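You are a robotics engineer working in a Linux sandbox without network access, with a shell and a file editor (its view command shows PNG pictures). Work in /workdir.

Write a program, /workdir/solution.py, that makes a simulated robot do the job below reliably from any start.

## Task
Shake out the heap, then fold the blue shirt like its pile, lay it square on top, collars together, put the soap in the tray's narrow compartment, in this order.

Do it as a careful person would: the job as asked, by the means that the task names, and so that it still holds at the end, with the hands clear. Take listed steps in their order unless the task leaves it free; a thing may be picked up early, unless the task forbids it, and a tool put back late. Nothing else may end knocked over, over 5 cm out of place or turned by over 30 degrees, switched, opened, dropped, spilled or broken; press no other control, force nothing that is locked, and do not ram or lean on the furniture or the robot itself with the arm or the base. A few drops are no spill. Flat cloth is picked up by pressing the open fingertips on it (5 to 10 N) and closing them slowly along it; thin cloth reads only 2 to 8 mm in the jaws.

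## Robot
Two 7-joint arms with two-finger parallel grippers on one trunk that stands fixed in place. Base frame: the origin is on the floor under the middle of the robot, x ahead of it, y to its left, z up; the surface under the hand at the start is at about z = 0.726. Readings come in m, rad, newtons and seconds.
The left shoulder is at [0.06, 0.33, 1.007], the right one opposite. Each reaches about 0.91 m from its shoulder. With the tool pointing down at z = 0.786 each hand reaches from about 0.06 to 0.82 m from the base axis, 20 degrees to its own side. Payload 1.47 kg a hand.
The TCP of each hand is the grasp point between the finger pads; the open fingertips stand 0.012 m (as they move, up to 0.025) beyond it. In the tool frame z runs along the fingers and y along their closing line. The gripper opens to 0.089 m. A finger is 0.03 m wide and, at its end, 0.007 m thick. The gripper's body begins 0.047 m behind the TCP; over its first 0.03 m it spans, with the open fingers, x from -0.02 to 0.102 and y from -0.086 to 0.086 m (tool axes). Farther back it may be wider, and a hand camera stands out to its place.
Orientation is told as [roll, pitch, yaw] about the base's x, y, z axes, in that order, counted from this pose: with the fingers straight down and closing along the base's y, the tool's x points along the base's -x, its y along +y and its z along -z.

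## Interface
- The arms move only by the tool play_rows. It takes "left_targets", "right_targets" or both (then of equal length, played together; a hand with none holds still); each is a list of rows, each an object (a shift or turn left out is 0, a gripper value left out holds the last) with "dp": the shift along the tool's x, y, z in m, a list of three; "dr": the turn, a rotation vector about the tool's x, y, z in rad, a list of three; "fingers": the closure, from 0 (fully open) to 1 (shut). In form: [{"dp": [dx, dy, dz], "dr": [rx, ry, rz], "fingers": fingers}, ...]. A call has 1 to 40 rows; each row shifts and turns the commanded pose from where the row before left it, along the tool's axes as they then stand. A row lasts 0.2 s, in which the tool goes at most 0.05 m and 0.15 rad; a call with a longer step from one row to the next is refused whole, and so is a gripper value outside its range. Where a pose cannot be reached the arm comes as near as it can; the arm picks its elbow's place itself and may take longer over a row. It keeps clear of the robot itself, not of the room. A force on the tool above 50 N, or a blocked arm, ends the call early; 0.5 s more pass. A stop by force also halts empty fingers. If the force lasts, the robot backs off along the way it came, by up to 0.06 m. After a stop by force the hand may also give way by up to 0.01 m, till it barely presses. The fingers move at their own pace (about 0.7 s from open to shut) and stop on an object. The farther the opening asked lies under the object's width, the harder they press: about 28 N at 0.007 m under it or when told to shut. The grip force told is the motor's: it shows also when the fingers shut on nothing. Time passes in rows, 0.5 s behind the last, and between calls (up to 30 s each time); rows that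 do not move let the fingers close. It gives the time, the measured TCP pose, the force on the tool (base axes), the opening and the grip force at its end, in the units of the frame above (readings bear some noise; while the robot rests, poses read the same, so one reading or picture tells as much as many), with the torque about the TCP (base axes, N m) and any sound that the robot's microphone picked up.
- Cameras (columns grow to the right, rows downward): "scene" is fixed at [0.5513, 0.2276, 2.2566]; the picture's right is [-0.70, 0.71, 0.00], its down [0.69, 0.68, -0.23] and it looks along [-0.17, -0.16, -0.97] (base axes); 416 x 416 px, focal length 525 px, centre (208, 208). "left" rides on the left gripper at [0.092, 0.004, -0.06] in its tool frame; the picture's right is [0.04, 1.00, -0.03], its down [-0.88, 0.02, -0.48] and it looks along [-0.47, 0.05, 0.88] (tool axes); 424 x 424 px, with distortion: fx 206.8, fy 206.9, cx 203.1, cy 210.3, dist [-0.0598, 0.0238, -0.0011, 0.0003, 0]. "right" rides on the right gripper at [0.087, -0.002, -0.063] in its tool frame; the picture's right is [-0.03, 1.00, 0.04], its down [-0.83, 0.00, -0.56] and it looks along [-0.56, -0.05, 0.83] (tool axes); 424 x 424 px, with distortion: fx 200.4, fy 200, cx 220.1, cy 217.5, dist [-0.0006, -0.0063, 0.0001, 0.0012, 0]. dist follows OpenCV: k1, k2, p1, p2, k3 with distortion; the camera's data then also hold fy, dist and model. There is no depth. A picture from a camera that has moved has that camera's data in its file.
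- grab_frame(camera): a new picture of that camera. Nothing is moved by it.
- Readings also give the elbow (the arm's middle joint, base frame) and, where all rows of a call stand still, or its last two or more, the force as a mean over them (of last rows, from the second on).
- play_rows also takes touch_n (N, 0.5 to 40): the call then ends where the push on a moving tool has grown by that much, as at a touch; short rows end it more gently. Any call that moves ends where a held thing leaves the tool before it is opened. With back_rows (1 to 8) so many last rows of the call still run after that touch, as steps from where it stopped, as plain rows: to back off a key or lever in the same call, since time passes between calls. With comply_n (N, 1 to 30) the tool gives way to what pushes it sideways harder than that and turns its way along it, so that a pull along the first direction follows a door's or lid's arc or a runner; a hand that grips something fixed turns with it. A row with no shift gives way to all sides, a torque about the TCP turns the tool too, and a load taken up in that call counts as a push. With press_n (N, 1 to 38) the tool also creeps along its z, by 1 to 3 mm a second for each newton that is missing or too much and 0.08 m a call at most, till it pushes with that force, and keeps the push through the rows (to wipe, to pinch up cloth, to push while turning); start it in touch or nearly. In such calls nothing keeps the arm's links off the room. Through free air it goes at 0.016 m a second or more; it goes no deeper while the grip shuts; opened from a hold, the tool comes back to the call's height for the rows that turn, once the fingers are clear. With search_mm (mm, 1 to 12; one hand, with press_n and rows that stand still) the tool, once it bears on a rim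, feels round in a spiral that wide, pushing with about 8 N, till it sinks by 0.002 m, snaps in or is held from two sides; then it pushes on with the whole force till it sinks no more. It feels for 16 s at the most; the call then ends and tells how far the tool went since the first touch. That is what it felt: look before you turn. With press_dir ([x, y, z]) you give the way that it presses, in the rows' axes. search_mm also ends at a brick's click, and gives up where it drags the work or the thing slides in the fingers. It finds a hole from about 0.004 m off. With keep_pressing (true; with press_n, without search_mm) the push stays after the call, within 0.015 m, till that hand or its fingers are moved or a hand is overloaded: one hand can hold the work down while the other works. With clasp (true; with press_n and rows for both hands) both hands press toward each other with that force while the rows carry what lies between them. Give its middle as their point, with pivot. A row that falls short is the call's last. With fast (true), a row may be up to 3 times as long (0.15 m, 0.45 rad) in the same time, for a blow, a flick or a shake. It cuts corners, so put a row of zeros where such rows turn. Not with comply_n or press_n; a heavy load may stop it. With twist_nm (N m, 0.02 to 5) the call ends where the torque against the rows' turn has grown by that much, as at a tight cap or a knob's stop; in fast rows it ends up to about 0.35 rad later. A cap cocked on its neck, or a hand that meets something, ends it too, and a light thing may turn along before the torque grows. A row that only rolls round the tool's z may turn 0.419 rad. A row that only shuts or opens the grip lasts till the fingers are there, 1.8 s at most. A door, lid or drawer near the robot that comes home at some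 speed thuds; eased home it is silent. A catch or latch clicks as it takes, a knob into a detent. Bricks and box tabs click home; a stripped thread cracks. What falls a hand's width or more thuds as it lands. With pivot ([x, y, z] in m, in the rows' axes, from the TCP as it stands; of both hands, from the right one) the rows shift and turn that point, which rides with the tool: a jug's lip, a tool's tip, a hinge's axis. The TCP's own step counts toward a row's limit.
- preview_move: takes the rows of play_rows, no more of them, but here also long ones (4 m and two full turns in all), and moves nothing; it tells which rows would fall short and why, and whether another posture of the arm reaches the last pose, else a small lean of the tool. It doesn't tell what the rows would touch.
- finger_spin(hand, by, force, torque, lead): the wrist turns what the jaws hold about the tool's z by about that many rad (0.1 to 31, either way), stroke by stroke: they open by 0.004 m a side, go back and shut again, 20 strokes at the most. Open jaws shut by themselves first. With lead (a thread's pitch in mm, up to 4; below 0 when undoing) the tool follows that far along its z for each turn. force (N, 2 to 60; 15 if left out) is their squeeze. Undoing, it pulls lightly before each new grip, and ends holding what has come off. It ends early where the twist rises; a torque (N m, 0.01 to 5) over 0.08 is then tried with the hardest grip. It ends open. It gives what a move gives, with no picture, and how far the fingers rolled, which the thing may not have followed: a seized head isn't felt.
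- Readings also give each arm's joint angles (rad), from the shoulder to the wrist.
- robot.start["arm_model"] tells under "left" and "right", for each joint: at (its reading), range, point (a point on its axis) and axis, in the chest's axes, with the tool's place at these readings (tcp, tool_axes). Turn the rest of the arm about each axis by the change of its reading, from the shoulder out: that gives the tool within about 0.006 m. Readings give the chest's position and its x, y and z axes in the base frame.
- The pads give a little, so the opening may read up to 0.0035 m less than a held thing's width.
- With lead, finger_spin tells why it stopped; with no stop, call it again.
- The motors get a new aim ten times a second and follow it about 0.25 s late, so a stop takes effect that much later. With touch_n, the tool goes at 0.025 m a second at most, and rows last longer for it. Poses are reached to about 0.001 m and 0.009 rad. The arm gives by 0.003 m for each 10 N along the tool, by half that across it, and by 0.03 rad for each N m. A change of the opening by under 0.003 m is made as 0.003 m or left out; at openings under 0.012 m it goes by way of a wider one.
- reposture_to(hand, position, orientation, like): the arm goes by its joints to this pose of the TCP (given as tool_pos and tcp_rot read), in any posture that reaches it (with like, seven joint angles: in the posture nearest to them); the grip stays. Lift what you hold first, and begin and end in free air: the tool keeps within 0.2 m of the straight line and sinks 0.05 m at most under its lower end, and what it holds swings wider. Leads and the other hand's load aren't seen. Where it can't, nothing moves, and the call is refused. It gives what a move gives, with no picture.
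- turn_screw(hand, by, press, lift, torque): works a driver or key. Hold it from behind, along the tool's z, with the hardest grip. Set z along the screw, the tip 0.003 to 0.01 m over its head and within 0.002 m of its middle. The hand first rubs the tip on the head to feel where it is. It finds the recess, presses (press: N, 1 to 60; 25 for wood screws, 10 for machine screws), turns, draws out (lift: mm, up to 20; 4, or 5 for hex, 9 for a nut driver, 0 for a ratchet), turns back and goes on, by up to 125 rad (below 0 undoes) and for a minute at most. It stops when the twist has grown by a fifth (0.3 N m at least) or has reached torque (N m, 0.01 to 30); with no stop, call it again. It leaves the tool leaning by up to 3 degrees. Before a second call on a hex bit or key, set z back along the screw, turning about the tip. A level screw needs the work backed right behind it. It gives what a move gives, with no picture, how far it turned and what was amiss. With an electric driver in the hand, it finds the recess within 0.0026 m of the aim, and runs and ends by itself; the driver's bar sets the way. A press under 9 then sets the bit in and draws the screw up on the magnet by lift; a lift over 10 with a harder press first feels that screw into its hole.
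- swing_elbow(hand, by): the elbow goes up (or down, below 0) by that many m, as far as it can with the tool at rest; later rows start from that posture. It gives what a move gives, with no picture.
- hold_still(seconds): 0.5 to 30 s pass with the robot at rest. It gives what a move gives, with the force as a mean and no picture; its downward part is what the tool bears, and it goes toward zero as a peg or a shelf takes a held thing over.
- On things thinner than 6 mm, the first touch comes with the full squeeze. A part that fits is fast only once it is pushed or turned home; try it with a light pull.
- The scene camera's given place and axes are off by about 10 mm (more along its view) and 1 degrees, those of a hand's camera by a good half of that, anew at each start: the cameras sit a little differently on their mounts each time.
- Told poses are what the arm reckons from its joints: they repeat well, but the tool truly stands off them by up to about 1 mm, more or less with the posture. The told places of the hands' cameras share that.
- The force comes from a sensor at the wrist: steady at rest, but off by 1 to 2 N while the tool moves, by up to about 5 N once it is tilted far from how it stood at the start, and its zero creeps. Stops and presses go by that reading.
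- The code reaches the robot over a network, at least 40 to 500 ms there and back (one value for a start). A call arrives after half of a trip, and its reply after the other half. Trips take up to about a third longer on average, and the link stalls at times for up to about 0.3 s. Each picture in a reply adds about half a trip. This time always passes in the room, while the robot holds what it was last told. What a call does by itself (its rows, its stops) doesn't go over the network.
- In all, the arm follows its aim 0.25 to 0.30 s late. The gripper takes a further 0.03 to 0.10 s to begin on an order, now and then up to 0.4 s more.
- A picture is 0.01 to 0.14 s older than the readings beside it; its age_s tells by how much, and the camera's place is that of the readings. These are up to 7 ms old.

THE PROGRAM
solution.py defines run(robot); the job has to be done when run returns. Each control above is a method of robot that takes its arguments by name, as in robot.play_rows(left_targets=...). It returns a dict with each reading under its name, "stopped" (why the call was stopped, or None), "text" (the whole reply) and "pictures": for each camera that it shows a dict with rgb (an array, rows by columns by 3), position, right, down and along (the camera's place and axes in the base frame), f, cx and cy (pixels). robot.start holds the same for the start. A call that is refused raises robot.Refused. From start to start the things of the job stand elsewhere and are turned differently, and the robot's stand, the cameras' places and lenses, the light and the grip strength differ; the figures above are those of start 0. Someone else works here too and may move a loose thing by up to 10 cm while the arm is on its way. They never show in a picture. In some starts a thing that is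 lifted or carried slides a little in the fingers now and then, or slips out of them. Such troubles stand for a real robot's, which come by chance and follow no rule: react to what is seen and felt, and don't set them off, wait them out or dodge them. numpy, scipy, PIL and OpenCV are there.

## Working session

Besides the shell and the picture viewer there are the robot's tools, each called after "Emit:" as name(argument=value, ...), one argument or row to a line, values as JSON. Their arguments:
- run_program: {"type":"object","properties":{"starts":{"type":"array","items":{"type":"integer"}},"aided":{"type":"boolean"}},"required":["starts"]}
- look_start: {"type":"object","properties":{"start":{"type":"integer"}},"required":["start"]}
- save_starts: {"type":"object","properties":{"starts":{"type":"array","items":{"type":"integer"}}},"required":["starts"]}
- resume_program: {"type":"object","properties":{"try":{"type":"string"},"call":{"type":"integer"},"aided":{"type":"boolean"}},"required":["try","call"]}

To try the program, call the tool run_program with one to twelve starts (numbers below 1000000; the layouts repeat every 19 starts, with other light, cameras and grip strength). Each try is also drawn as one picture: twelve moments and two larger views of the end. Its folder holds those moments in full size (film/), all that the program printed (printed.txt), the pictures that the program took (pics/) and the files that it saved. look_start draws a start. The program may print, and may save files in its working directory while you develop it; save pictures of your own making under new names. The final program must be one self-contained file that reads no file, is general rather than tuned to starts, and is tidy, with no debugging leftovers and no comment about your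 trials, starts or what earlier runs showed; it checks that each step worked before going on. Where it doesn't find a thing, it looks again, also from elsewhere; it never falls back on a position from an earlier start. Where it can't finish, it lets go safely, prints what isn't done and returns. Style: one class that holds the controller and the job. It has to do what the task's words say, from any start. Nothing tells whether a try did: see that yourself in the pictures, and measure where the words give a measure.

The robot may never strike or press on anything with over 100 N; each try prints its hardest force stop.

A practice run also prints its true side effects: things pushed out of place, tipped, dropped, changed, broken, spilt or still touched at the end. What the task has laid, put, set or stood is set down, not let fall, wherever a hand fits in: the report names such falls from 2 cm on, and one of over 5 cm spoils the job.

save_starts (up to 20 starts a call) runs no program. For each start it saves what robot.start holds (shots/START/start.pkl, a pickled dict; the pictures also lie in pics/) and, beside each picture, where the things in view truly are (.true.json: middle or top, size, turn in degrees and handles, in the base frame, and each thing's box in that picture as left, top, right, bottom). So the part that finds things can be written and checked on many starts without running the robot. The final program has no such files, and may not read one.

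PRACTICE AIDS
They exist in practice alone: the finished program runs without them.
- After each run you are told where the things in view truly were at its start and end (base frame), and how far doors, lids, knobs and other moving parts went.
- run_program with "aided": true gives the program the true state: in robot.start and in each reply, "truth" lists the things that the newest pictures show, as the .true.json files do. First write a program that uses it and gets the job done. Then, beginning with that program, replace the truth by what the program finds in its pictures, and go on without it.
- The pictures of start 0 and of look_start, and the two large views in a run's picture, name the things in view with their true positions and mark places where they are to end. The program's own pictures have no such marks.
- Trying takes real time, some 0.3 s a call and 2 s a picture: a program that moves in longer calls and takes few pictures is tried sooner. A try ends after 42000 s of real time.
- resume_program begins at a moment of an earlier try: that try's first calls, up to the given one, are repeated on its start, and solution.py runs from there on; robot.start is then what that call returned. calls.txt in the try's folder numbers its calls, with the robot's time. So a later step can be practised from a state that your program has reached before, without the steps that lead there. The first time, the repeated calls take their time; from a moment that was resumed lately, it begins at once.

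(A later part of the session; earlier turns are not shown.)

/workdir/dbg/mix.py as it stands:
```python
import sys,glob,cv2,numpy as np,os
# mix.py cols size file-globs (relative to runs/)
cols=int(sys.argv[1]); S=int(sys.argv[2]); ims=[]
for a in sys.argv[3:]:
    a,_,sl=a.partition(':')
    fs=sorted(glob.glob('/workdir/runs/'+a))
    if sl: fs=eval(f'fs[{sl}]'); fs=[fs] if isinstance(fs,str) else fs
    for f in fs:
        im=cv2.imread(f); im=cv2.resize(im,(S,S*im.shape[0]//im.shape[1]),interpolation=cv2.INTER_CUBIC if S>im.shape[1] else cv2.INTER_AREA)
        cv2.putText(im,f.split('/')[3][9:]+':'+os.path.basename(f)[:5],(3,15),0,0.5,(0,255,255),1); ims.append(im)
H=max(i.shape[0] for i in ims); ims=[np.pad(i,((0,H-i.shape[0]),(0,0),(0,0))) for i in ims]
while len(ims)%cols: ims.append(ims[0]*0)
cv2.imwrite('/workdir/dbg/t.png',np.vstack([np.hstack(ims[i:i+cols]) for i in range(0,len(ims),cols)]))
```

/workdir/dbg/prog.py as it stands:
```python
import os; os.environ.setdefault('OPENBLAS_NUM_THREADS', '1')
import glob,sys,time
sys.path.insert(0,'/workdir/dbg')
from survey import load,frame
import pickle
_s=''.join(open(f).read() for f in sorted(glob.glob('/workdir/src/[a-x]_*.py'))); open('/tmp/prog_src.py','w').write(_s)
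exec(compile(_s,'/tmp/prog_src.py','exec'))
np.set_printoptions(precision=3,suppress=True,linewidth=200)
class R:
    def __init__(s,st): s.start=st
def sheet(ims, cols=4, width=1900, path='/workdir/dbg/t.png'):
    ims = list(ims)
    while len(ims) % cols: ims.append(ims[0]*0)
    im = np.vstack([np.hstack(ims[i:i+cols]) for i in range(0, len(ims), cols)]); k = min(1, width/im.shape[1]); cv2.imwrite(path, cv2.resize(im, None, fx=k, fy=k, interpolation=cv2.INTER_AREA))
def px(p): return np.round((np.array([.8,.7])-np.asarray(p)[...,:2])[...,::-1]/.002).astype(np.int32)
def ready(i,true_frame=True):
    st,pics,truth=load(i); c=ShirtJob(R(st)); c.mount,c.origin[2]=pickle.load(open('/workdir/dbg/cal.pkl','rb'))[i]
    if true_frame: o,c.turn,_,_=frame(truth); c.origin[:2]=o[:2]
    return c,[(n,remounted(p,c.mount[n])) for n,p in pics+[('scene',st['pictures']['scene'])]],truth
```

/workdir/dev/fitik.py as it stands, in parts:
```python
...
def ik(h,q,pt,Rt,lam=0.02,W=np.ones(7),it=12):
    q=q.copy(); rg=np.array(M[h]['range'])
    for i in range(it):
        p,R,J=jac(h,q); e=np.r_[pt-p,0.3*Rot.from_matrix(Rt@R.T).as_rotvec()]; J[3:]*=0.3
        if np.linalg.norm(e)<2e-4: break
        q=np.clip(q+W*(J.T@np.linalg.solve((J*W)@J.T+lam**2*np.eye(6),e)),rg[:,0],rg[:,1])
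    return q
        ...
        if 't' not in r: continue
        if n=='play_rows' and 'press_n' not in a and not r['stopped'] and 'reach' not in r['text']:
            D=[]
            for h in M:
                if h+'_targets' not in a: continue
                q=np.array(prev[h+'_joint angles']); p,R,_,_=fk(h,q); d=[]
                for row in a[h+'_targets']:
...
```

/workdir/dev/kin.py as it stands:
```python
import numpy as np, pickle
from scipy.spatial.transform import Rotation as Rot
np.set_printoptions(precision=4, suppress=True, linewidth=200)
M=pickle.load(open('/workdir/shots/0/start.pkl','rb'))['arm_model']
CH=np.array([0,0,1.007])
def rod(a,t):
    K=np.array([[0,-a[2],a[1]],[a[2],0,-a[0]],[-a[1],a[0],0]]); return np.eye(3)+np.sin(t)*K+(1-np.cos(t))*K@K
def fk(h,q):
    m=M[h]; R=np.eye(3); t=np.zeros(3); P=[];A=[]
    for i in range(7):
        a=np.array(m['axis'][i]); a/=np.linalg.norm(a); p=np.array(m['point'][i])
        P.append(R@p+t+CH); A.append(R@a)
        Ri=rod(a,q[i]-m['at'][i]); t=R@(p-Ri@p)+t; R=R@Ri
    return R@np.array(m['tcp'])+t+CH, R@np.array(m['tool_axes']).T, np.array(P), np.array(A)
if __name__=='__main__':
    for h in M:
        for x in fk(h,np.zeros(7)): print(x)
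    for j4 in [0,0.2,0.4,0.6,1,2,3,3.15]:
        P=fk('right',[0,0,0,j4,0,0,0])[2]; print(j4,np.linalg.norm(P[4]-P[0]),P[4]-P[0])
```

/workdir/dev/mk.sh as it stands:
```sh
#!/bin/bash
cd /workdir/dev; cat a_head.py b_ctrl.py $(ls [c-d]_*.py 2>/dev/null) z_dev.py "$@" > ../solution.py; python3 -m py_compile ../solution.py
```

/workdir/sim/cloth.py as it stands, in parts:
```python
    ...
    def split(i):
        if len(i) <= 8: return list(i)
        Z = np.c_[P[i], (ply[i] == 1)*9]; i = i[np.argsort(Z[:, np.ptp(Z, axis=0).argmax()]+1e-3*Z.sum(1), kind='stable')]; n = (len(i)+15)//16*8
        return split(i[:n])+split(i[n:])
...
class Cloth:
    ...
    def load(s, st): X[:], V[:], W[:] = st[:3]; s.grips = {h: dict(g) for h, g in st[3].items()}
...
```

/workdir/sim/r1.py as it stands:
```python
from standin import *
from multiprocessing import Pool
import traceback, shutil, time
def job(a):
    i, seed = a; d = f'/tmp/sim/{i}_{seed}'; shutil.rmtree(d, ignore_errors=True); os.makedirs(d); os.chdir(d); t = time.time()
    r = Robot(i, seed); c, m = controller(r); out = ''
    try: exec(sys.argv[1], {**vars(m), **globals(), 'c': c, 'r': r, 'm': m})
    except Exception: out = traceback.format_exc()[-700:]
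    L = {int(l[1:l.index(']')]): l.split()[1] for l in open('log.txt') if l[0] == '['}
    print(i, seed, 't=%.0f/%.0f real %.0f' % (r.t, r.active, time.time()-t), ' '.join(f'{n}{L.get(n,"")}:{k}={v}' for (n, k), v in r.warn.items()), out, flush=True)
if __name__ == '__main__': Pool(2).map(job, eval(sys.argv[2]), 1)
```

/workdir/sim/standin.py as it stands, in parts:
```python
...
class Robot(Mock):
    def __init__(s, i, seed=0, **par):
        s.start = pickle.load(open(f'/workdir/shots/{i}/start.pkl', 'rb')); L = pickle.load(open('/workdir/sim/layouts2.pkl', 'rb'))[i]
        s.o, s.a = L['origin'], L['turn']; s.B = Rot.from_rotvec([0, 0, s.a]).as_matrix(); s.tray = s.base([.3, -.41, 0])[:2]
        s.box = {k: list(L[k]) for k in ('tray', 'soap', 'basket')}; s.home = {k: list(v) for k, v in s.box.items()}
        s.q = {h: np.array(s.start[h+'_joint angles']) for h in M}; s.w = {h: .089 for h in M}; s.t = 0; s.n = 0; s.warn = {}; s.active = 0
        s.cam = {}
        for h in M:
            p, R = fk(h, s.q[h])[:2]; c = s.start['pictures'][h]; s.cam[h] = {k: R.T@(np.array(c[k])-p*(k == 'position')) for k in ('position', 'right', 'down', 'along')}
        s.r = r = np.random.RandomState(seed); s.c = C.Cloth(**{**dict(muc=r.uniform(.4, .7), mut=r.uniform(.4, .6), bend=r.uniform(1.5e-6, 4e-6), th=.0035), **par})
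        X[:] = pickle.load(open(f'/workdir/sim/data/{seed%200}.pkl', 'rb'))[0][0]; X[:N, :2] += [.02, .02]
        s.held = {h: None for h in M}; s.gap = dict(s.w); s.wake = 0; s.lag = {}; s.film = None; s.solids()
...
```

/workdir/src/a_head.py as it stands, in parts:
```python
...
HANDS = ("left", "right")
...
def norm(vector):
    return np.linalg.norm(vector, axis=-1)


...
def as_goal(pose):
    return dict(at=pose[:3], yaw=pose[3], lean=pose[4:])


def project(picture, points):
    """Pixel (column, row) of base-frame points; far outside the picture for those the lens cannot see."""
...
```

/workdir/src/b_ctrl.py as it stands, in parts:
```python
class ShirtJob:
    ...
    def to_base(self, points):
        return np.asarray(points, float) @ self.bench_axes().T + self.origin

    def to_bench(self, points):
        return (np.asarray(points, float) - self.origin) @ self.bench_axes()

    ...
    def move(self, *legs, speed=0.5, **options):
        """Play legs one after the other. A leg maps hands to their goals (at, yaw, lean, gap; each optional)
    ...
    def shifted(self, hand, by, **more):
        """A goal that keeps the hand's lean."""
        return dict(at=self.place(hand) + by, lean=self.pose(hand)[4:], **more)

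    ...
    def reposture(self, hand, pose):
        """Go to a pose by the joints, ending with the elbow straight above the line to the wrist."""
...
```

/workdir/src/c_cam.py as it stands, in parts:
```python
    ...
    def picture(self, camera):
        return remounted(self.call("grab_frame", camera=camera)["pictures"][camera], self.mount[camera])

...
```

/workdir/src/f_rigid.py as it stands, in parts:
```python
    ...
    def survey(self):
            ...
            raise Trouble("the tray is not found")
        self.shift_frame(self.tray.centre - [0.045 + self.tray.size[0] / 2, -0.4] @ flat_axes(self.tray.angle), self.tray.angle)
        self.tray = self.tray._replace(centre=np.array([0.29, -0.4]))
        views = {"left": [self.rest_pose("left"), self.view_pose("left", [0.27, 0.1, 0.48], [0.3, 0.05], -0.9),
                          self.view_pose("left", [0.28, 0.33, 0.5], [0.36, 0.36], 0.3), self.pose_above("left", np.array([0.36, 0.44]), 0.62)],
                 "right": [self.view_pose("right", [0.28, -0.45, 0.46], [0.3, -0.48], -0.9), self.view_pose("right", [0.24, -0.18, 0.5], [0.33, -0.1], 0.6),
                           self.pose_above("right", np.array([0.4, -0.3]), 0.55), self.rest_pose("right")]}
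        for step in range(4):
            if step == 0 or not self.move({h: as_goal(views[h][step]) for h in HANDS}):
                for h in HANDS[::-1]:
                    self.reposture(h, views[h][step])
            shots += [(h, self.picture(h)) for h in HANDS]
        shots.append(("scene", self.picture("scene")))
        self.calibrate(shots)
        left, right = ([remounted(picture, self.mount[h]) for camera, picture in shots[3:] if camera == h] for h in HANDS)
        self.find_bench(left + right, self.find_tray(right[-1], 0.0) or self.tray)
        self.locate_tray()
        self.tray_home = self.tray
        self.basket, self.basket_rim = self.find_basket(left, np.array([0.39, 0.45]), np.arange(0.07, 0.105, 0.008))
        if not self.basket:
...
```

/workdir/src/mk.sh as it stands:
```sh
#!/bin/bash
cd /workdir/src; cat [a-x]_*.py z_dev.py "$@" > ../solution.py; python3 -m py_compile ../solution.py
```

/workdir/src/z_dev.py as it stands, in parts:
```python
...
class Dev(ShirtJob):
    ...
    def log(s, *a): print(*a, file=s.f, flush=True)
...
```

View /workdir/dbg/t.png

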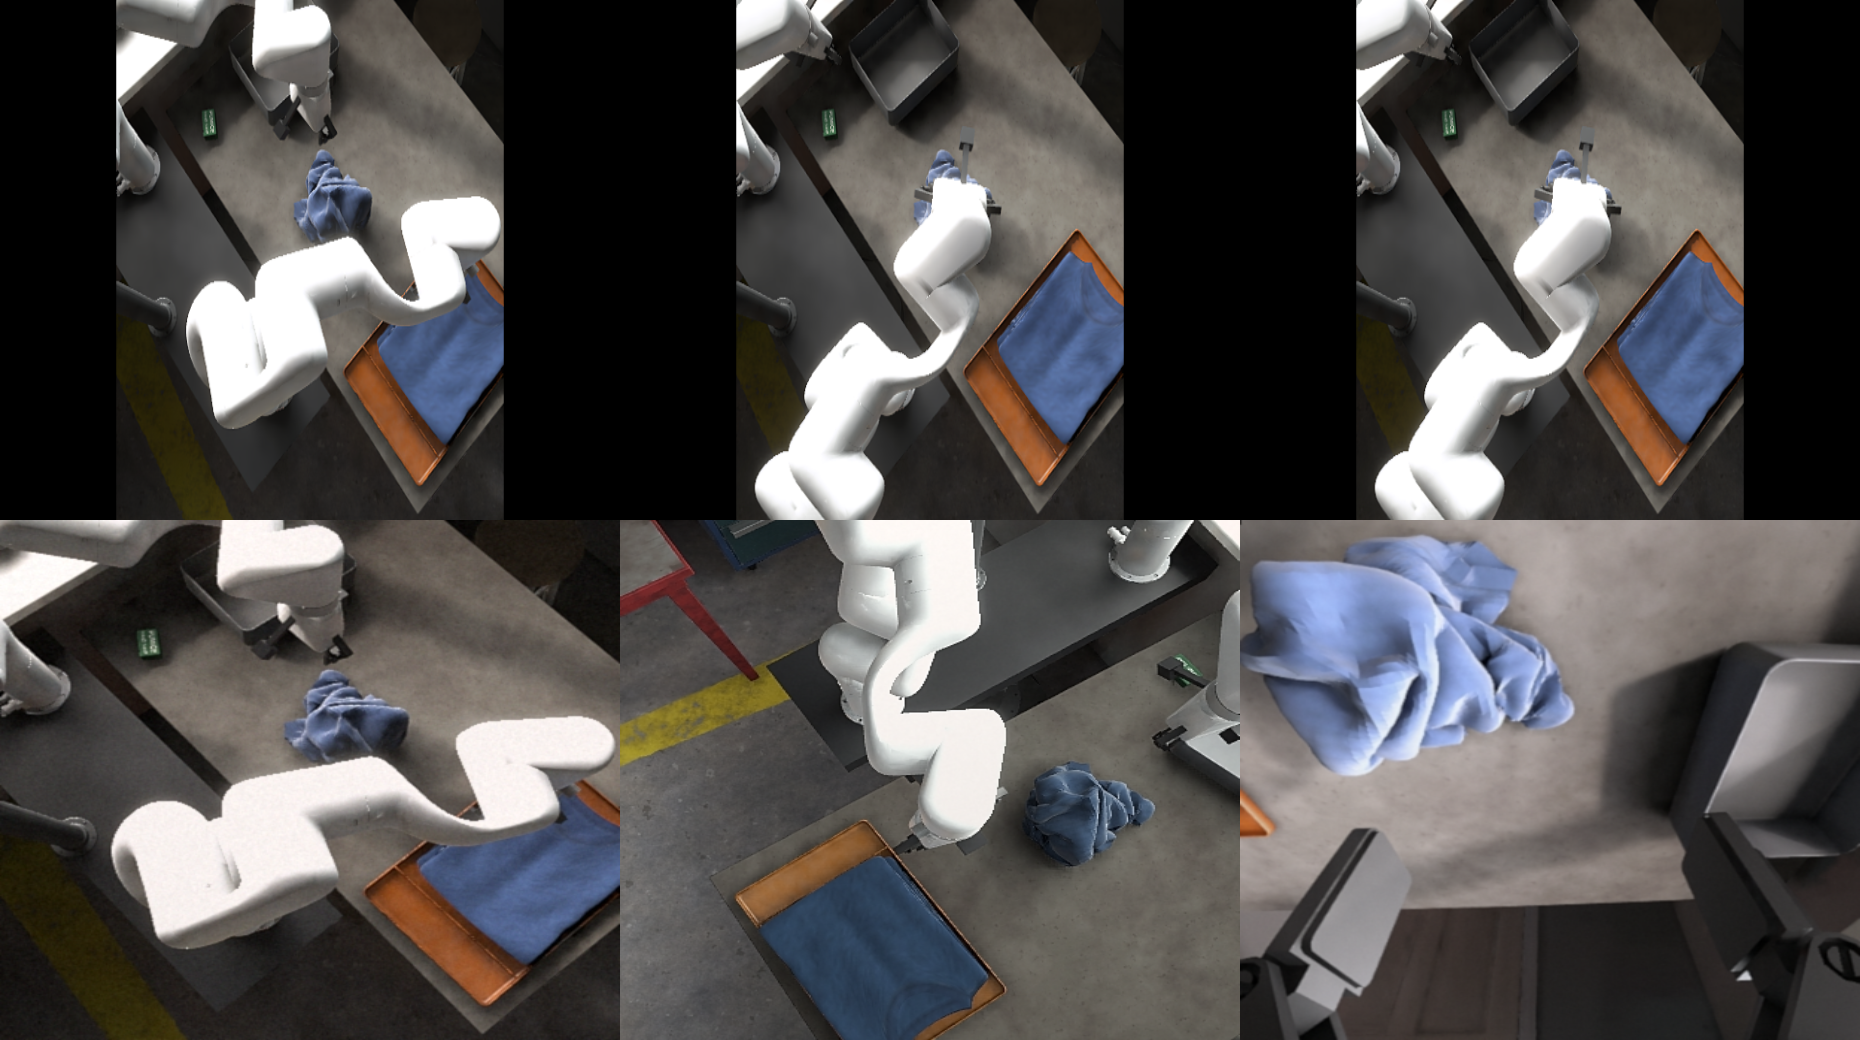

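```bash
cd /workdir/dev; cat > fit2.py <<'E'
from fitik import *
import os
D=[]
for f in sorted(glob.glob('../runs/*/hist.pkl')):
    prev=None
    for i,e in enumerate(pickle.load(open(f,'rb'))):
        n,a,r=e[:3]
        if 'left_joint angles' not in r: continue
        if prev and n=='play_rows' and 'press_n' not in a and not r['stopped'] and 'reach' not in r['text']:
            for h in M:
                if h+'_targets' in a and abs(np.subtract(r[h+'_joint angles'],prev[h+'_joint angles'])).max()>.3:
                    D.append((f[8:-9],i+1,h,np.array(prev[h+'_joint angles']),a[h+'_targets'],np.array(r[h+'_joint angles'])))
        prev=r
pickle.dump(D,open('/tmp/ikd.pkl','wb')); E=[]
for f,i,h,q0,rows,q1 in D:
    q=q0; p,R,_,_=fk(h,q)
    for row in rows:
        for u in (.5,1): q=ik(h,q,p+R@row['dp']*u,R@Rot.from_rotvec(np.array(row['dr'])*u).as_matrix())
        p=p+R@row['dp']; R=R@Rot.from_rotvec(row['dr']).as_matrix()
    e=np.linalg.norm(fk(h,q)[2][3]-fk(h,q1)[2][3]); E.append(e)
    if e>.025: print(f,i,h,len(rows),'%.3f'%e,q0,q1,q)
print(len(E),np.percentile(E,[50,75,90,97])*1000)
E
python3 fit2.py; python3 kin.py | head -24
```

```text
004_start15 13 right 12 0.326 [ 0.47  0.14  0.06  0.92 -0.62 -0.18  0.69] [-1.93  1.1   2.33  2.52 -0.7   1.55  0.12] [-0.31 -0.68  0.3   2.57  0.2   1.24 -0.8 ]
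004_start15 26 right 13 0.035 [-1.19  0.49  2.05  0.95 -1.05  1.35 -1.24] [-2.17  1.19  1.84  2.94 -1.23  1.25 -0.8 ] [-2.2   1.08  1.89  2.94 -1.17  1.15 -0.84]
006_start12 14 right 14 0.030 [ 0.16  0.55  0.81  1.74 -0.55  0.77  0.15] [-0.37 -0.76 -0.17  2.39 -0.11  1.48 -1.52] [-0.5  -0.71 -0.08  2.38 -0.05  1.46 -1.6 ]
006_start12 19 right 14 0.031 [-0.59 -0.56  0.34  1.85  0.4   0.85 -0.24] [-0.61 -0.07  0.95  2.77  0.14  0.41  0.28] [-0.9  -0.16  1.29  2.77  0.38  0.44  0.1 ]
017_start15 52 right 31 0.051 [-0.96 -0.2   1.55  2.81  0.55  0.39  1.79] [-0.41  0.47  0.07  2.08 -0.07  0.6  -0.19] [-0.78  0.52  0.47  2.08 -0.39  0.63  0.02]
020_start15 35 right 13 0.043 [-2.32 -0.14  1.76  2.83  0.47  0.31 -0.59] [-2.88 -0.68  2.18  2.2   0.89  0.72 -2.44] [-3.05 -0.56  2.37  2.22  0.69  0.62 -2.37]
458 [ 2.65  4.4   7.85 14.48]
[-0.0409  0.33    1.8893]
[[-1.      0.0001  0.0002]
 [-0.0001 -1.      0.0001]
 [ 0.0002  0.0001  1.    ]]
[[ 0.06    0.33    1.007 ]
 [ 0.06    0.33    1.007 ]
 [ 0.06    0.33    1.3001]
 [ 0.1126  0.33    1.3   ]
 [ 0.0351  0.33    1.6425]
 [ 0.0351  0.33    1.6425]
 [-0.0409  0.33    1.7395]]
[[ 0.      0.     -1.    ]
 [-0.0001  1.      0.    ]
 [ 0.0001  0.     -1.    ]
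 [ 0.      1.     -0.    ]
 [-0.0001 -0.0001 -1.    ]
 [-0.0001  1.     -0.0001]
 [-0.0002 -0.0001 -1.    ]]
[-0.0412 -0.33    1.8893]
[[-1.     -0.0001 -0.    ]
 [ 0.0002 -1.     -0.0001]
 [-0.     -0.0001  1.    ]]
[[ 0.06   -0.33    1.007 ]
 [ 0.06   -0.33    1.007 ]
```

```bash
cd /workdir; cat > /tmp/w.py <<'E'
import sys; sys.path.insert(0,'/workdir/dbg')
from prog import *
L=pickle.load(open('sim/layouts2.pkl','rb')); ims=[]
for i in range(19):
    c,pics,tr=ready(i); c.origin,c.turn=L[i]['origin'],L[i]['turn']
    print(i,c.to_bench(c.shoulder['left']),c.to_bench(c.shoulder['right']),c.to_bench(c.robot.start['left_elbow']),c.to_bench(pics[-1][1]['position']))
    p=pics[-1][1]; im=p['rgb'][...,::-1].copy()
    for h,col in ((0,(0,0,255)),(.3,(0,255,0)),(.6,(255,0,0))):
        for q in project(p,c.to_base([[u,.61,h] for u in np.arange(-.5,.9,.05)])): cv2.circle(im,np.int32(q).tolist(),1,col,-1)
    cv2.putText(im,str(i),(200,20),0,.7,(0,255,255),2); ims.append(im)
sheet(ims,5)
E
python3 /tmp/w.py
```

```text
0 [-0.261  0.395  0.279] [-0.267 -0.265  0.279] [-0.287  0.483  0.561] [0.22  0.295 1.524]
1 [-0.204  0.521  0.271] [-0.208 -0.139  0.271] [-0.127  0.466  0.553] [-0.023 -0.031  1.218]
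2 [-0.211  0.428  0.279] [-0.224 -0.232  0.279] [-0.248  0.477  0.57 ] [ 0.392 -0.072  1.139]
3 [-0.215  0.413  0.266] [-0.207 -0.247  0.266] [-0.225  0.43   0.563] [-0.058 -0.116  1.157]
4 [-0.254  0.437  0.267] [-0.318 -0.22   0.267] [-0.244  0.546  0.544] [ 0.28  -0.153  1.17 ]
5 [-0.169  0.51   0.282] [-0.128 -0.149  0.282] [-0.161  0.5    0.579] [-0.182  0.015  1.205]
6 [-0.267  0.265  0.278] [-0.19  -0.391  0.278] [-0.229  0.426  0.525] [ 0.254 -0.056  1.157]
7 [-0.275  0.429  0.275] [-0.239 -0.23   0.275] [-0.295  0.47   0.569] [0.36  0.128 1.509]
8 [-0.215  0.432  0.27 ] [-0.205 -0.228  0.27 ] [-0.244  0.491  0.559] [ 0.188 -0.106  1.542]
9 [-0.224  0.432  0.273] [-0.168 -0.226  0.273] [-0.234  0.454  0.57 ] [ 0.355 -0.009  1.113]
10 [-0.279  0.491  0.271] [-0.209 -0.165  0.271] [-0.188  0.439  0.55 ] [0.456 0.127 1.432]
11 [-0.176  0.38   0.269] [-0.137 -0.279  0.269] [-0.202  0.467  0.553] [0.298 0.169 1.173]
12 [-0.299  0.312  0.277] [-0.26  -0.347  0.277] [-0.306  0.364  0.57 ] [0.525 0.042 1.394]
13 [-0.206  0.466  0.277] [-0.284 -0.19   0.277] [-0.188  0.479  0.574] [-0.038 -0.159  1.218]
14 [-0.193  0.538  0.286] [-0.18  -0.122  0.286] [-0.115  0.489  0.569] [ 0.243 -0.245  1.185]
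15 [-0.213  0.447  0.282] [-0.195 -0.213  0.282] [-0.228  0.476  0.578] [ 0.506 -0.104  1.46 ]
16 [-0.181  0.529  0.276] [-0.168 -0.131  0.276] [-0.132  0.498  0.568] [ 0.222 -0.371  1.143]
17 [-0.27   0.405  0.286] [-0.287 -0.255  0.286] [-0.267  0.433  0.582] [-0.21   0.039  1.185]
18 [-0.152  0.534  0.279] [-0.138 -0.126  0.279] [-0.058  0.461  0.552] [-0.063 -0.199  1.22 ]
```

View /workdir/dbg/t.png

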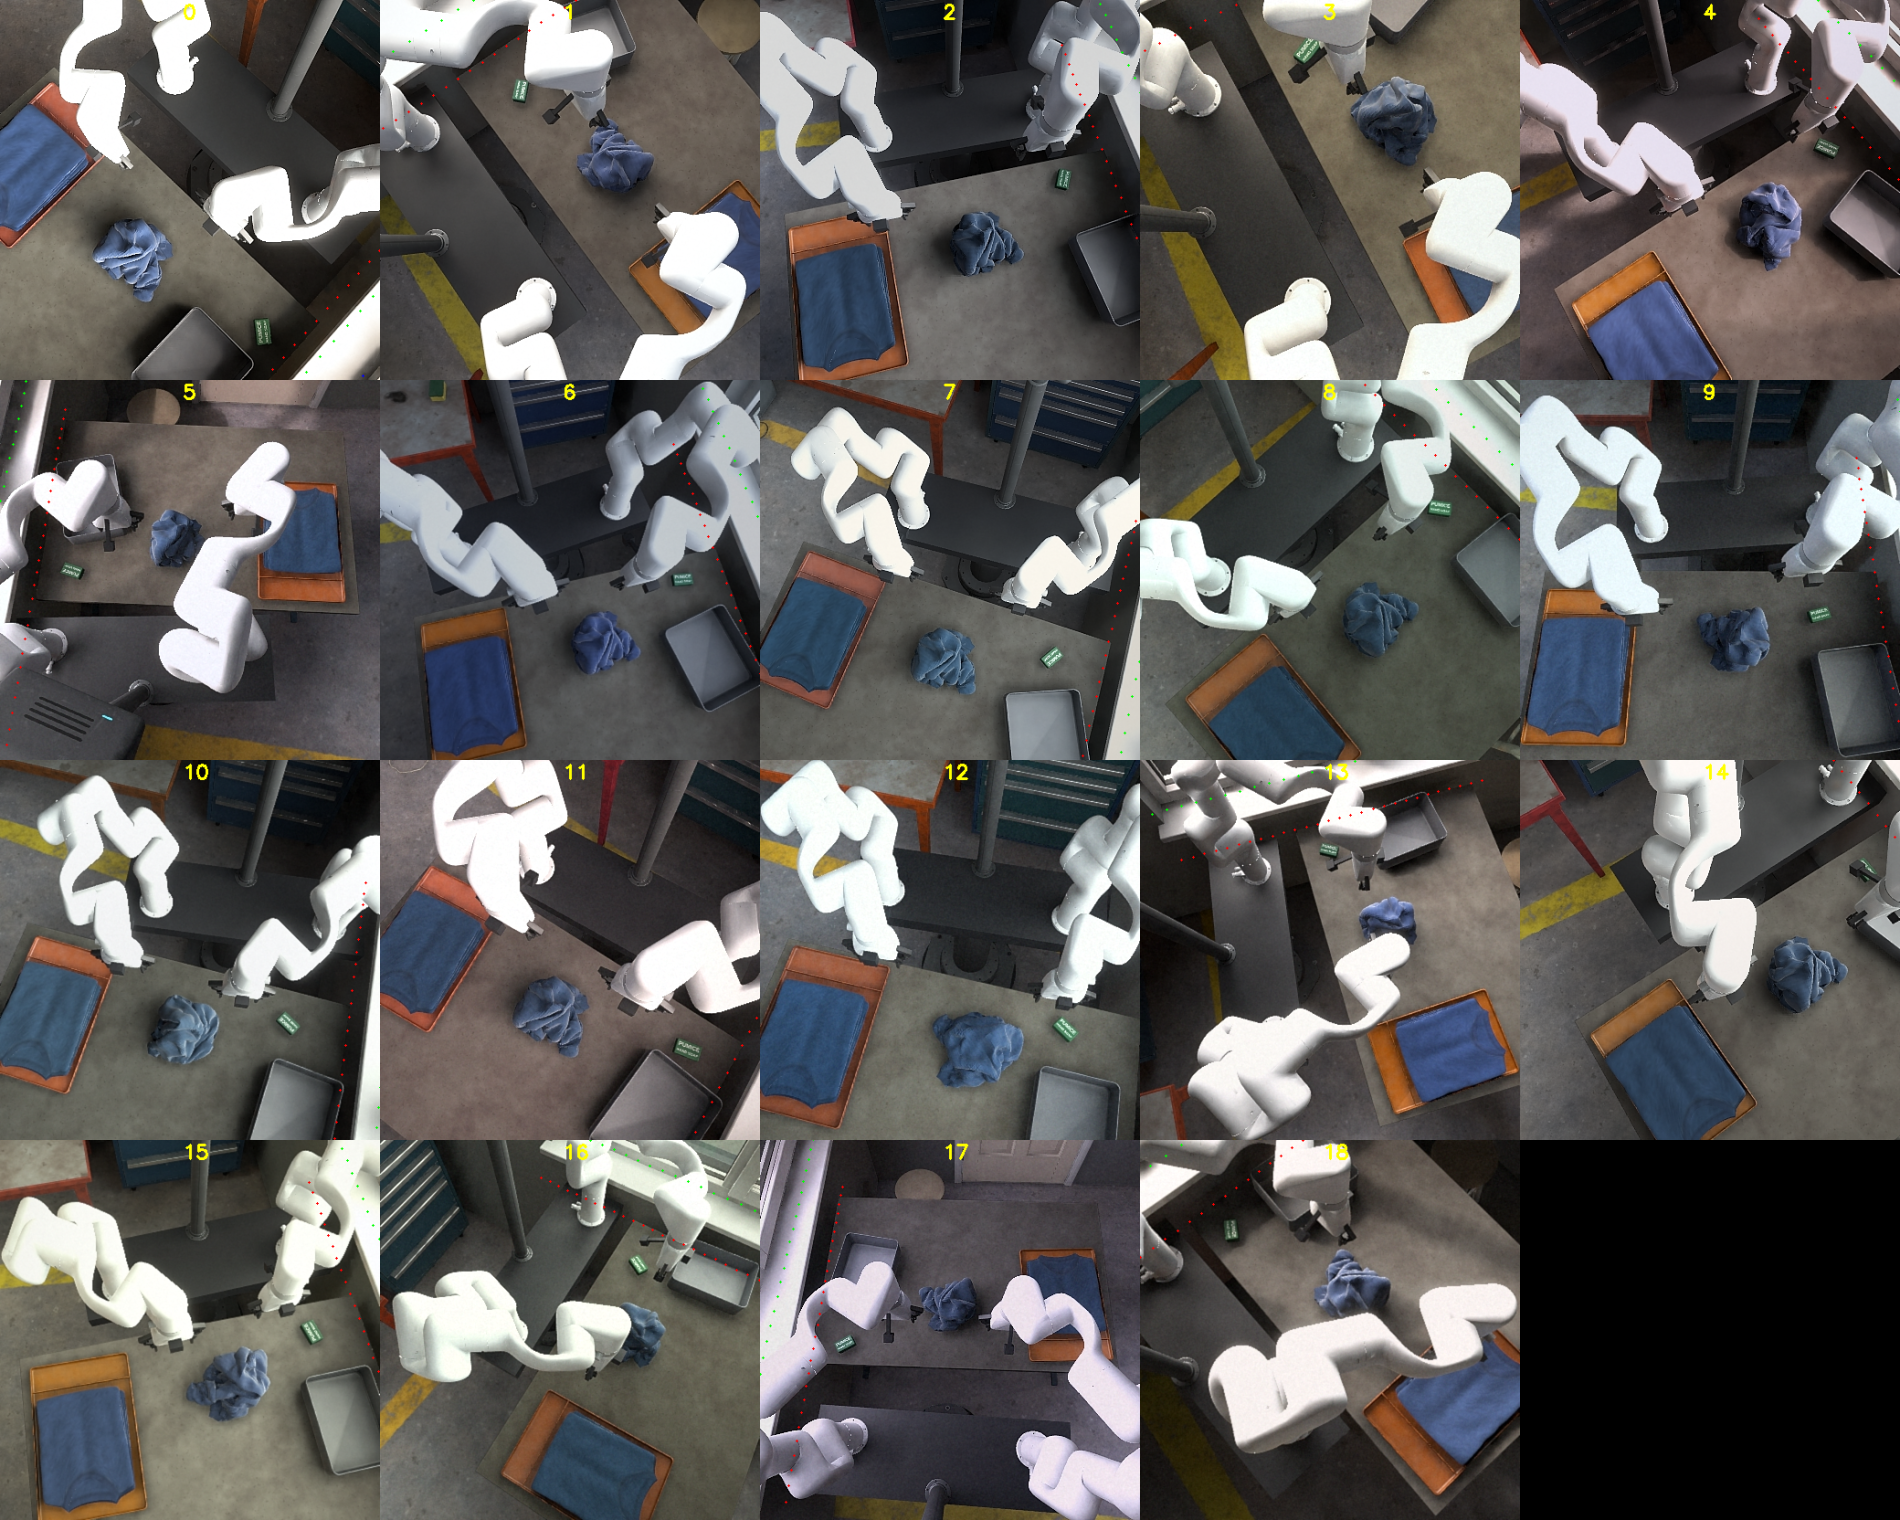

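```bash
cd /workdir; cat > /tmp/w.py <<'E'
import sys; sys.path.insert(0,'/workdir/dbg')
from prog import *
L=pickle.load(open('sim/layouts2.pkl','rb')); ims=[]
vv,hh=np.meshgrid(np.arange(.5,.9,.001),np.arange(.6,-.1,-.001)); tot=0;cnt=0
for i in range(19):
    if i in (4,5,10,13): continue
    c,pics,tr=ready(i); c.origin,c.turn=L[i]['origin'],L[i]['turn']
    for n,p in pics:
        S=[]
        for u in np.arange(-.2,.8,.06):
            q=project(p,c.to_base(np.dstack([u+0*vv,vv,hh]))).astype(np.float32); g=cv2.remap(np.log(p['rgb'].mean(-1)+10).astype(np.float32),q,None,1); g[((q<2)|(q>412)).any(-1)]=np.nan
            S.append(np.stack(np.gradient(g),-1))
        S=np.array(S); k=np.isfinite(S[...,0]+S[...,1]).sum(0); e=norm(np.nansum(np.tanh(S/.03),0))/np.maximum(k,3); tot+=e*(k>2); cnt+=(k>2)
im=tot/(cnt+3); im=cv2.applyColorMap(np.uint8(np.clip(im/im.max()*255,0,255)),cv2.COLORMAP_TURBO); im[::50,::5]=255; im[::5,::50]=255
cv2.imwrite('dbg/t.png',cv2.resize(im,None,fx=1.4,fy=1.4))
import glob
for f in sorted(glob.glob('runs/*/hist.pkl')):
    i=int(f.split('start')[1].split('/')[0]); c.origin,c.turn=L[i]['origin'],L[i]['turn']
    E=np.array([c.to_bench(e[2]['left_elbow']) for e in pickle.load(open(f,'rb')) if 'left_elbow' in e[2]])
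    if E[:,1].max()>.52: print(f,E[E[:,1].argmax()])
E
python3 /tmp/w.py; grep -h -i -E "wall|sill|window" runs/*/printed.txt runs/*/log.txt runs/*/calls.txt | head
```

```text
runs/004_start12/hist.pkl [-0.252  0.589  0.375]
runs/004_start15/hist.pkl [-0.249  0.631  0.513]
runs/012_start1/hist.pkl [-0.357  0.576  0.521]
runs/012_start10/hist.pkl [-0.336  0.537  0.56 ]
runs/012_start5/hist.pkl [-0.224  0.558  0.571]
runs/013_start13/hist.pkl [-0.352  0.535  0.527]
runs/013_start14/hist.pkl [-0.246  0.588  0.575]
runs/013_start16/hist.pkl [-0.235  0.579  0.564]
runs/013_start18/hist.pkl [-0.207  0.584  0.567]
wall 1799065822.0682833
wall 1799065927.8417041
wall 1799065817.9725733
wall 1799065926.2356453
wall 1799065819.1919615
wall 1799065862.5834389
wall 1799065903.6551836
wall 1799066082.0731711Traceback (most recent call last):
  File "/tmp/w.py", line 20, in <module>
    if E[:,1].max()>.52: print(f,E[E[:,1].argmax()])
       ~^^^^^
IndexError: too many indices for array: array is 1-dimensional, but 2 were indexed
```

View /workdir/dbg/t.png

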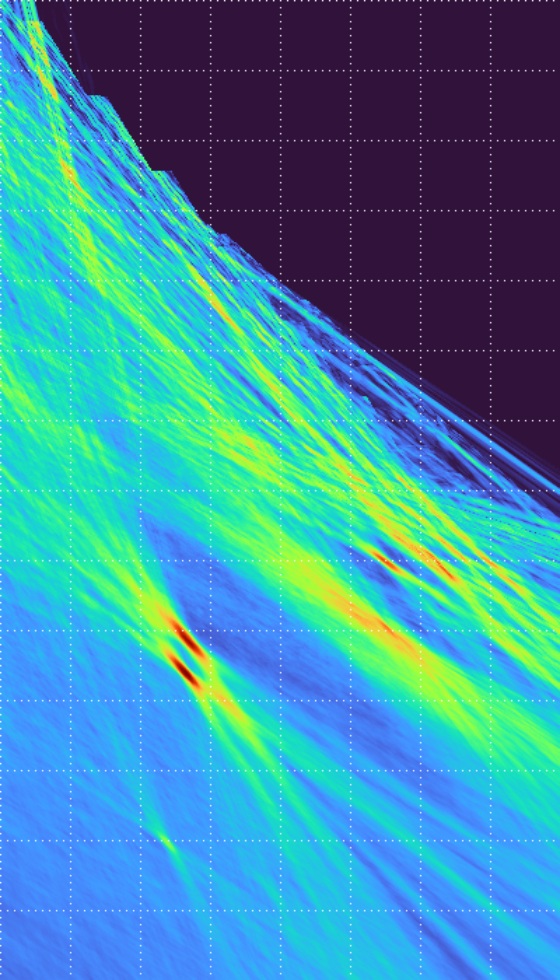

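```bash
cd /workdir; python3 - <<'E'
import re
p='src/f_rigid.py'; s=open(p).read()
s=s.replace('''            if step == 0 or not self.move({h: as_goal(views[h][step]) for h in HANDS}):
                for h in HANDS[::-1]:
                    self.reposture(h, views[h][step])
''','''            for h in HANDS[::-1]:
                self.reposture(h, views[h][step])
''')
open(p,'w').write(s)
E
cat > /tmp/e.py <<'E'
def experiment(c):
    c.survey(); c.log(c.origin, c.turn, {k: c.to_bench(t.get('centre') or t.get('top')) for k, t in c.truth.items() if 'centre' in t or 'top' in t})
    c.reposture('left', np.array([.15, .6, .45, 1.2, 0, 1.3]))
    c.move({'left': c.shifted('left', [0, .22, 0])}, touch_n=3); c.picture('left')
    c.move({'left': c.shifted('left', [0, -.25, 0])}); c.picture('left')
    c.reposture('left', np.array([-.05, .55, .7, 1.2, -.3, 1.7])); c.picture('left')
E
src/mk.sh /tmp/e.py;  cd sim; timeout 500 python3 r1.py 'experiment(c)' '[(i,i) for i in (6,12)]'
```

```text
multiprocessing.pool.RemoteTraceback: 
"""
Traceback (most recent call last):
  File "/workdir/sim/r1.py", line 9, in job
    L = {int(l[1:l.index(']')]): l.split()[1] for l in open('log.txt') if l[0] == '['}
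         ~~~^^^^^^^^^^^^^^^^^^^
ValueError: invalid literal for int() with base 10: '0.34  0.001 0.732'
"""

The above exception was the direct cause of the following exception:

Traceback (most recent call last):
  File "/workdir/sim/r1.py", line 11, in <module>
    if __name__ == '__main__': Pool(2).map(job, eval(sys.argv[2]), 1)
                               ~~~~~~~~~~~^^^^^^^^^^^^^^^^^^^^^^^^^^^
ValueError: invalid literal for int() with base 10: '0.34  0.001 0.732'
```

Emit:
run_program(
  starts=[6,12],
  aided=true,
)

```text
start 6: the program ran to its end; ended at 52 s after 29 calls; force stops 0; side effects: none; picture: runs/021_start6/film.png
truly, at the start (base frame, m): blue shirt middle [0.556, 0.061, 0.773], its own corners (two of the hem, then the upper outer ends) [[0.649, 0.058, 0.732], [0.543, 0.044, 0.73], [0.65, 0.176, 0.741], [0.617, -0.006, 0.73]], the middle of its top edge [0.451, 0.105, 0.733], 12% lying open; soap middle [0.441, 0.458, 0.742], turned 74.0 degrees; tray's narrow compartment top [0.33, -0.384, 0.733], turned -98.0 degrees
truly, at the end (base frame, m): blue shirt middle [0.556, 0.061, 0.773], its own corners (two of the hem, then the upper outer ends) [[0.649, 0.058, 0.732], [0.543, 0.044, 0.73], [0.65, 0.176, 0.741], [0.617, -0.006, 0.73]], the middle of its top edge [0.451, 0.105, 0.733], 12% lying open; soap middle [0.441, 0.458, 0.742], turned 74.0 degrees; tray's narrow compartment top [0.33, -0.384, 0.733], turned -98.0 degrees
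truly, parts that move: window handle turns from 0 (shut) to 90 (open) degrees: 0 at the start, 0 to 0 on the way, 0 at the end

start 12: the program ran to its end; ended at 53 s after 29 calls; force stops 0; side effects: none; picture: runs/021_start12/film.png
truly, at the start (base frame, m): blue shirt middle [0.559, 0.079, 0.761], its own corners (two of the hem, then the upper outer ends) [[0.506, 0.109, 0.741], [0.58, 0.108, 0.73], [0.489, -0.063, 0.729], [0.518, 0.12, 0.729]], the middle of its top edge [0.691, 0.027, 0.732], 15% lying open; soap middle [0.461, 0.34, 0.742], turned 52.0 degrees; tray's narrow compartment top [0.382, -0.425, 0.732], turned -94.0 degrees; washing basket middle [0.759, 0.367, 0.77], turned -4.0 degrees; folded blue shirt middle [0.636, -0.446, 0.762], turned -93.0 degrees; orange van tray middle [0.596, -0.44, 0.738], turned -94.0 degrees; folded blue shirt middle [0.654, -0.442, 0.741], turned -95.0 degrees
truly, at the end (base frame, m): blue shirt middle [0.559, 0.079, 0.761], its own corners (two of the hem, then the upper outer ends) [[0.506, 0.109, 0.741], [0.58, 0.108, 0.73], [0.489, -0.063, 0.729], [0.518, 0.12, 0.729]], the middle of its top edge [0.691, 0.027, 0.732], 15% lying open; soap middle [0.461, 0.34, 0.742], turned 52.0 degrees; tray's narrow compartment top [0.382, -0.425, 0.732], turned -94.0 degrees
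truly, parts that move: window handle turns from 0 (shut) to 90 (open) degrees: 0 at the start, 0 to 0 on the way, 0 at the end
```

```bash
cd /workdir; cut -c1-250 runs/021_start6/log.txt | tail -22;  cut -c1-250 runs/021_start12/log.txt | tail -16; python3 dbg/mix.py 5 380 '021_start12/pics/*.png'
```

```text
[13] pic left experiment/survey [34, 9, 1] [24, 6, 0] [33, 20, 2] [32, 2, 0] [14, 11, 1] 0.12
[14] pic right experiment/survey [34, 9, 1] [24, 6, 0] [33, 20, 2] [32, 2, 0] [14, 11, 1] 0.12
[15] survey/reposture 1s t=20.8  r:[ 0.153 -0.394  0.543] w=88.8 F=[-0.3  0.3  0.1]
[16] survey/reposture 1s t=21.9  l:[0.206 0.4   0.5  ] w=88.8 F=[0.1 0.2 0.5]
[17] pic left experiment/survey [34, 9, 1] [24, 6, 0] [33, 20, 2] [32, 2, 0] [14, 11, 1] 0.12
[18] pic right experiment/survey [34, 9, 1] [24, 6, 0] [33, 20, 2] [32, 2, 0] [14, 11, 1] 0.12
[19] pic scene experiment/survey [34, 9, 1] [24, 6, 0] [33, 20, 2] [32, 2, 0] [14, 11, 1] 0.12
   find_tray Box(centre=([ 0.288, -0.397]), angle=(0.004926068833968289), size=([0.484, 0.316]))
[20] locate_tray/look_at 4s t=30.5  r:[ 0.149 -0.399  0.543] w=88.8 F=[-0.1 -0.1  0.2]
[21] pic right locate_tray/look_at [35, 6, 0] [24, 4, 0] [34, 18, 1] [32, 0, 0] [15, 9, 0] 0.12
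   find_tray Box(centre=([ 0.282, -0.42 ]), angle=(-0.02072245591607036), size=([0.485, 0.317]))
   find_pile Box(centre=([ 0.312, -0.421]), angle=(-0.007751796142947853), size=([0.349, 0.285]))
   find_basket (Box(centre=([0.387, 0.43 ]), angle=(0.20000000000000084), size=([0.288, 0.243])), (0.08600000000000002))
[22] survey/rest 3s t=36.1  l:[0.09  0.171 0.559] w=88.8 F=[0.2 0.1 0.5] r:[ 0.146 -0.41   0.544] w=88.8 F=[-0.5  0.2 -0.2]
[0.295 0.035 0.73 ] -0.11589708446300193 {'blue shirt': array([0.256, 0.056, 0.043]), 'soap': array([0.096, 0.437, 0.012]), "tray's narrow compartment": array([ 0.083, -0.412,  0.003]), 'folded blue shirt': array([ 0.319, -0.421,  0.032]), 'orange va
[23] experiment/reposture 2s t=39.2  l:[0.15  0.6   0.451] w=88.8 F=[-0.3 -0.3 -0.6]
[24] run/experiment 6s t=48.5  row 5 (left hand): the force on the tool changed by as much as was asked; the c l:[0.15  0.808 0.45 ] w=88.8 F=[-0.2 -0.7 -0.2]
[25] pic left run/experiment [35, 6, 0] [24, 4, 0] [34, 18, 1] [32, 0, 0] [15, 9, 0] 0.12
[26] run/experiment 1s t=49.9  l:[0.148 0.561 0.448] w=88.8 F=[-0.9  0.2 -1.3]
[27] pic left run/experiment [35, 6, 0] [24, 4, 0] [34, 18, 1] [32, 0, 0] [15, 9, 0] 0.12
[28] experiment/reposture 1s t=51.4  l:[-0.051  0.549  0.701] w=88.8 F=[-0.5 -0.2 -0.6]
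[29] pic left run/experiment [35, 6, 0] [24, 4, 0] [34, 18, 1] [32, 0, 0] [15, 9, 0] 0.12
[19] pic scene experiment/survey [18, 15, 2] [25, 16, 0] [17, -2, 0] [19, 16, 0] [37, 8, 1] 0.15
   find_tray Box(centre=([ 0.302, -0.392]), angle=(0.0), size=([0.516, 0.336]))
[20] locate_tray/look_at 3s t=30.1  r:[ 0.123 -0.385  0.541] w=88.7 F=[ 0.  -0.1 -0.1]
[21] pic right locate_tray/look_at [16, 12, 1] [23, 12, 0] [15, -5, 0] [17, 13, 0] [35, 5, 0] 0.15
   find_tray Box(centre=([ 0.285, -0.423]), angle=(0.0), size=([0.518, 0.334]))
   find_pile Box(centre=([ 0.317, -0.427]), angle=(0.017389550383430596), size=([0.348, 0.284]))
   find_basket (Box(centre=([0.389, 0.392]), angle=(6.661338147750939e-16), size=([0.306, 0.225])), (0.08600000000000002))
[22] survey/rest 3s t=36.1  l:[0.091 0.172 0.559] w=88.7 F=[-0.2 -0.1  0.4] r:[ 0.12  -0.4    0.541] w=88.7 F=[-0.4 -0.3  0. ]
[0.343 0.002 0.729] -0.07102440696564702 {'blue shirt': array([0.21 , 0.092, 0.032]), 'soap': array([0.094, 0.346, 0.013]), "tray's narrow compartment": array([ 0.069, -0.423,  0.003]), 'washing basket': array([0.389, 0.394, 0.041]), 'folded blue shi
[23] experiment/reposture 2s t=39.3  l:[0.15 0.6  0.45] w=88.7 F=[-1.2 -0.5  0.1]
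[24] run/experiment 5s t=47.4  row 5 (left hand): the force on the tool changed by as much as was asked; the c l:[0.15  0.776 0.45 ] w=88.7 F=[-1.8 -2.  -0.1]
[25] pic left run/experiment [16, 12, 1] [23, 12, 0] [15, -5, 0] [17, 13, 0] [35, 5, 0] 0.15
[26] run/experiment 1s t=49.8  l:[0.148 0.529 0.45 ] w=88.7 F=[-1.  -0.9  0.2]
[27] pic left run/experiment [16, 12, 1] [23, 12, 0] [15, -5, 0] [17, 13, 0] [35, 5, 0] 0.15
[28] experiment/reposture 1s t=52.4  l:[-0.049  0.55   0.699] w=88.7 F=[-1.3 -0.7  0.3]
[29] pic left run/experiment [16, 12, 1] [23, 12, 0] [15, -5, 0] [17, 13, 0] [35, 5, 0] 0.15
```

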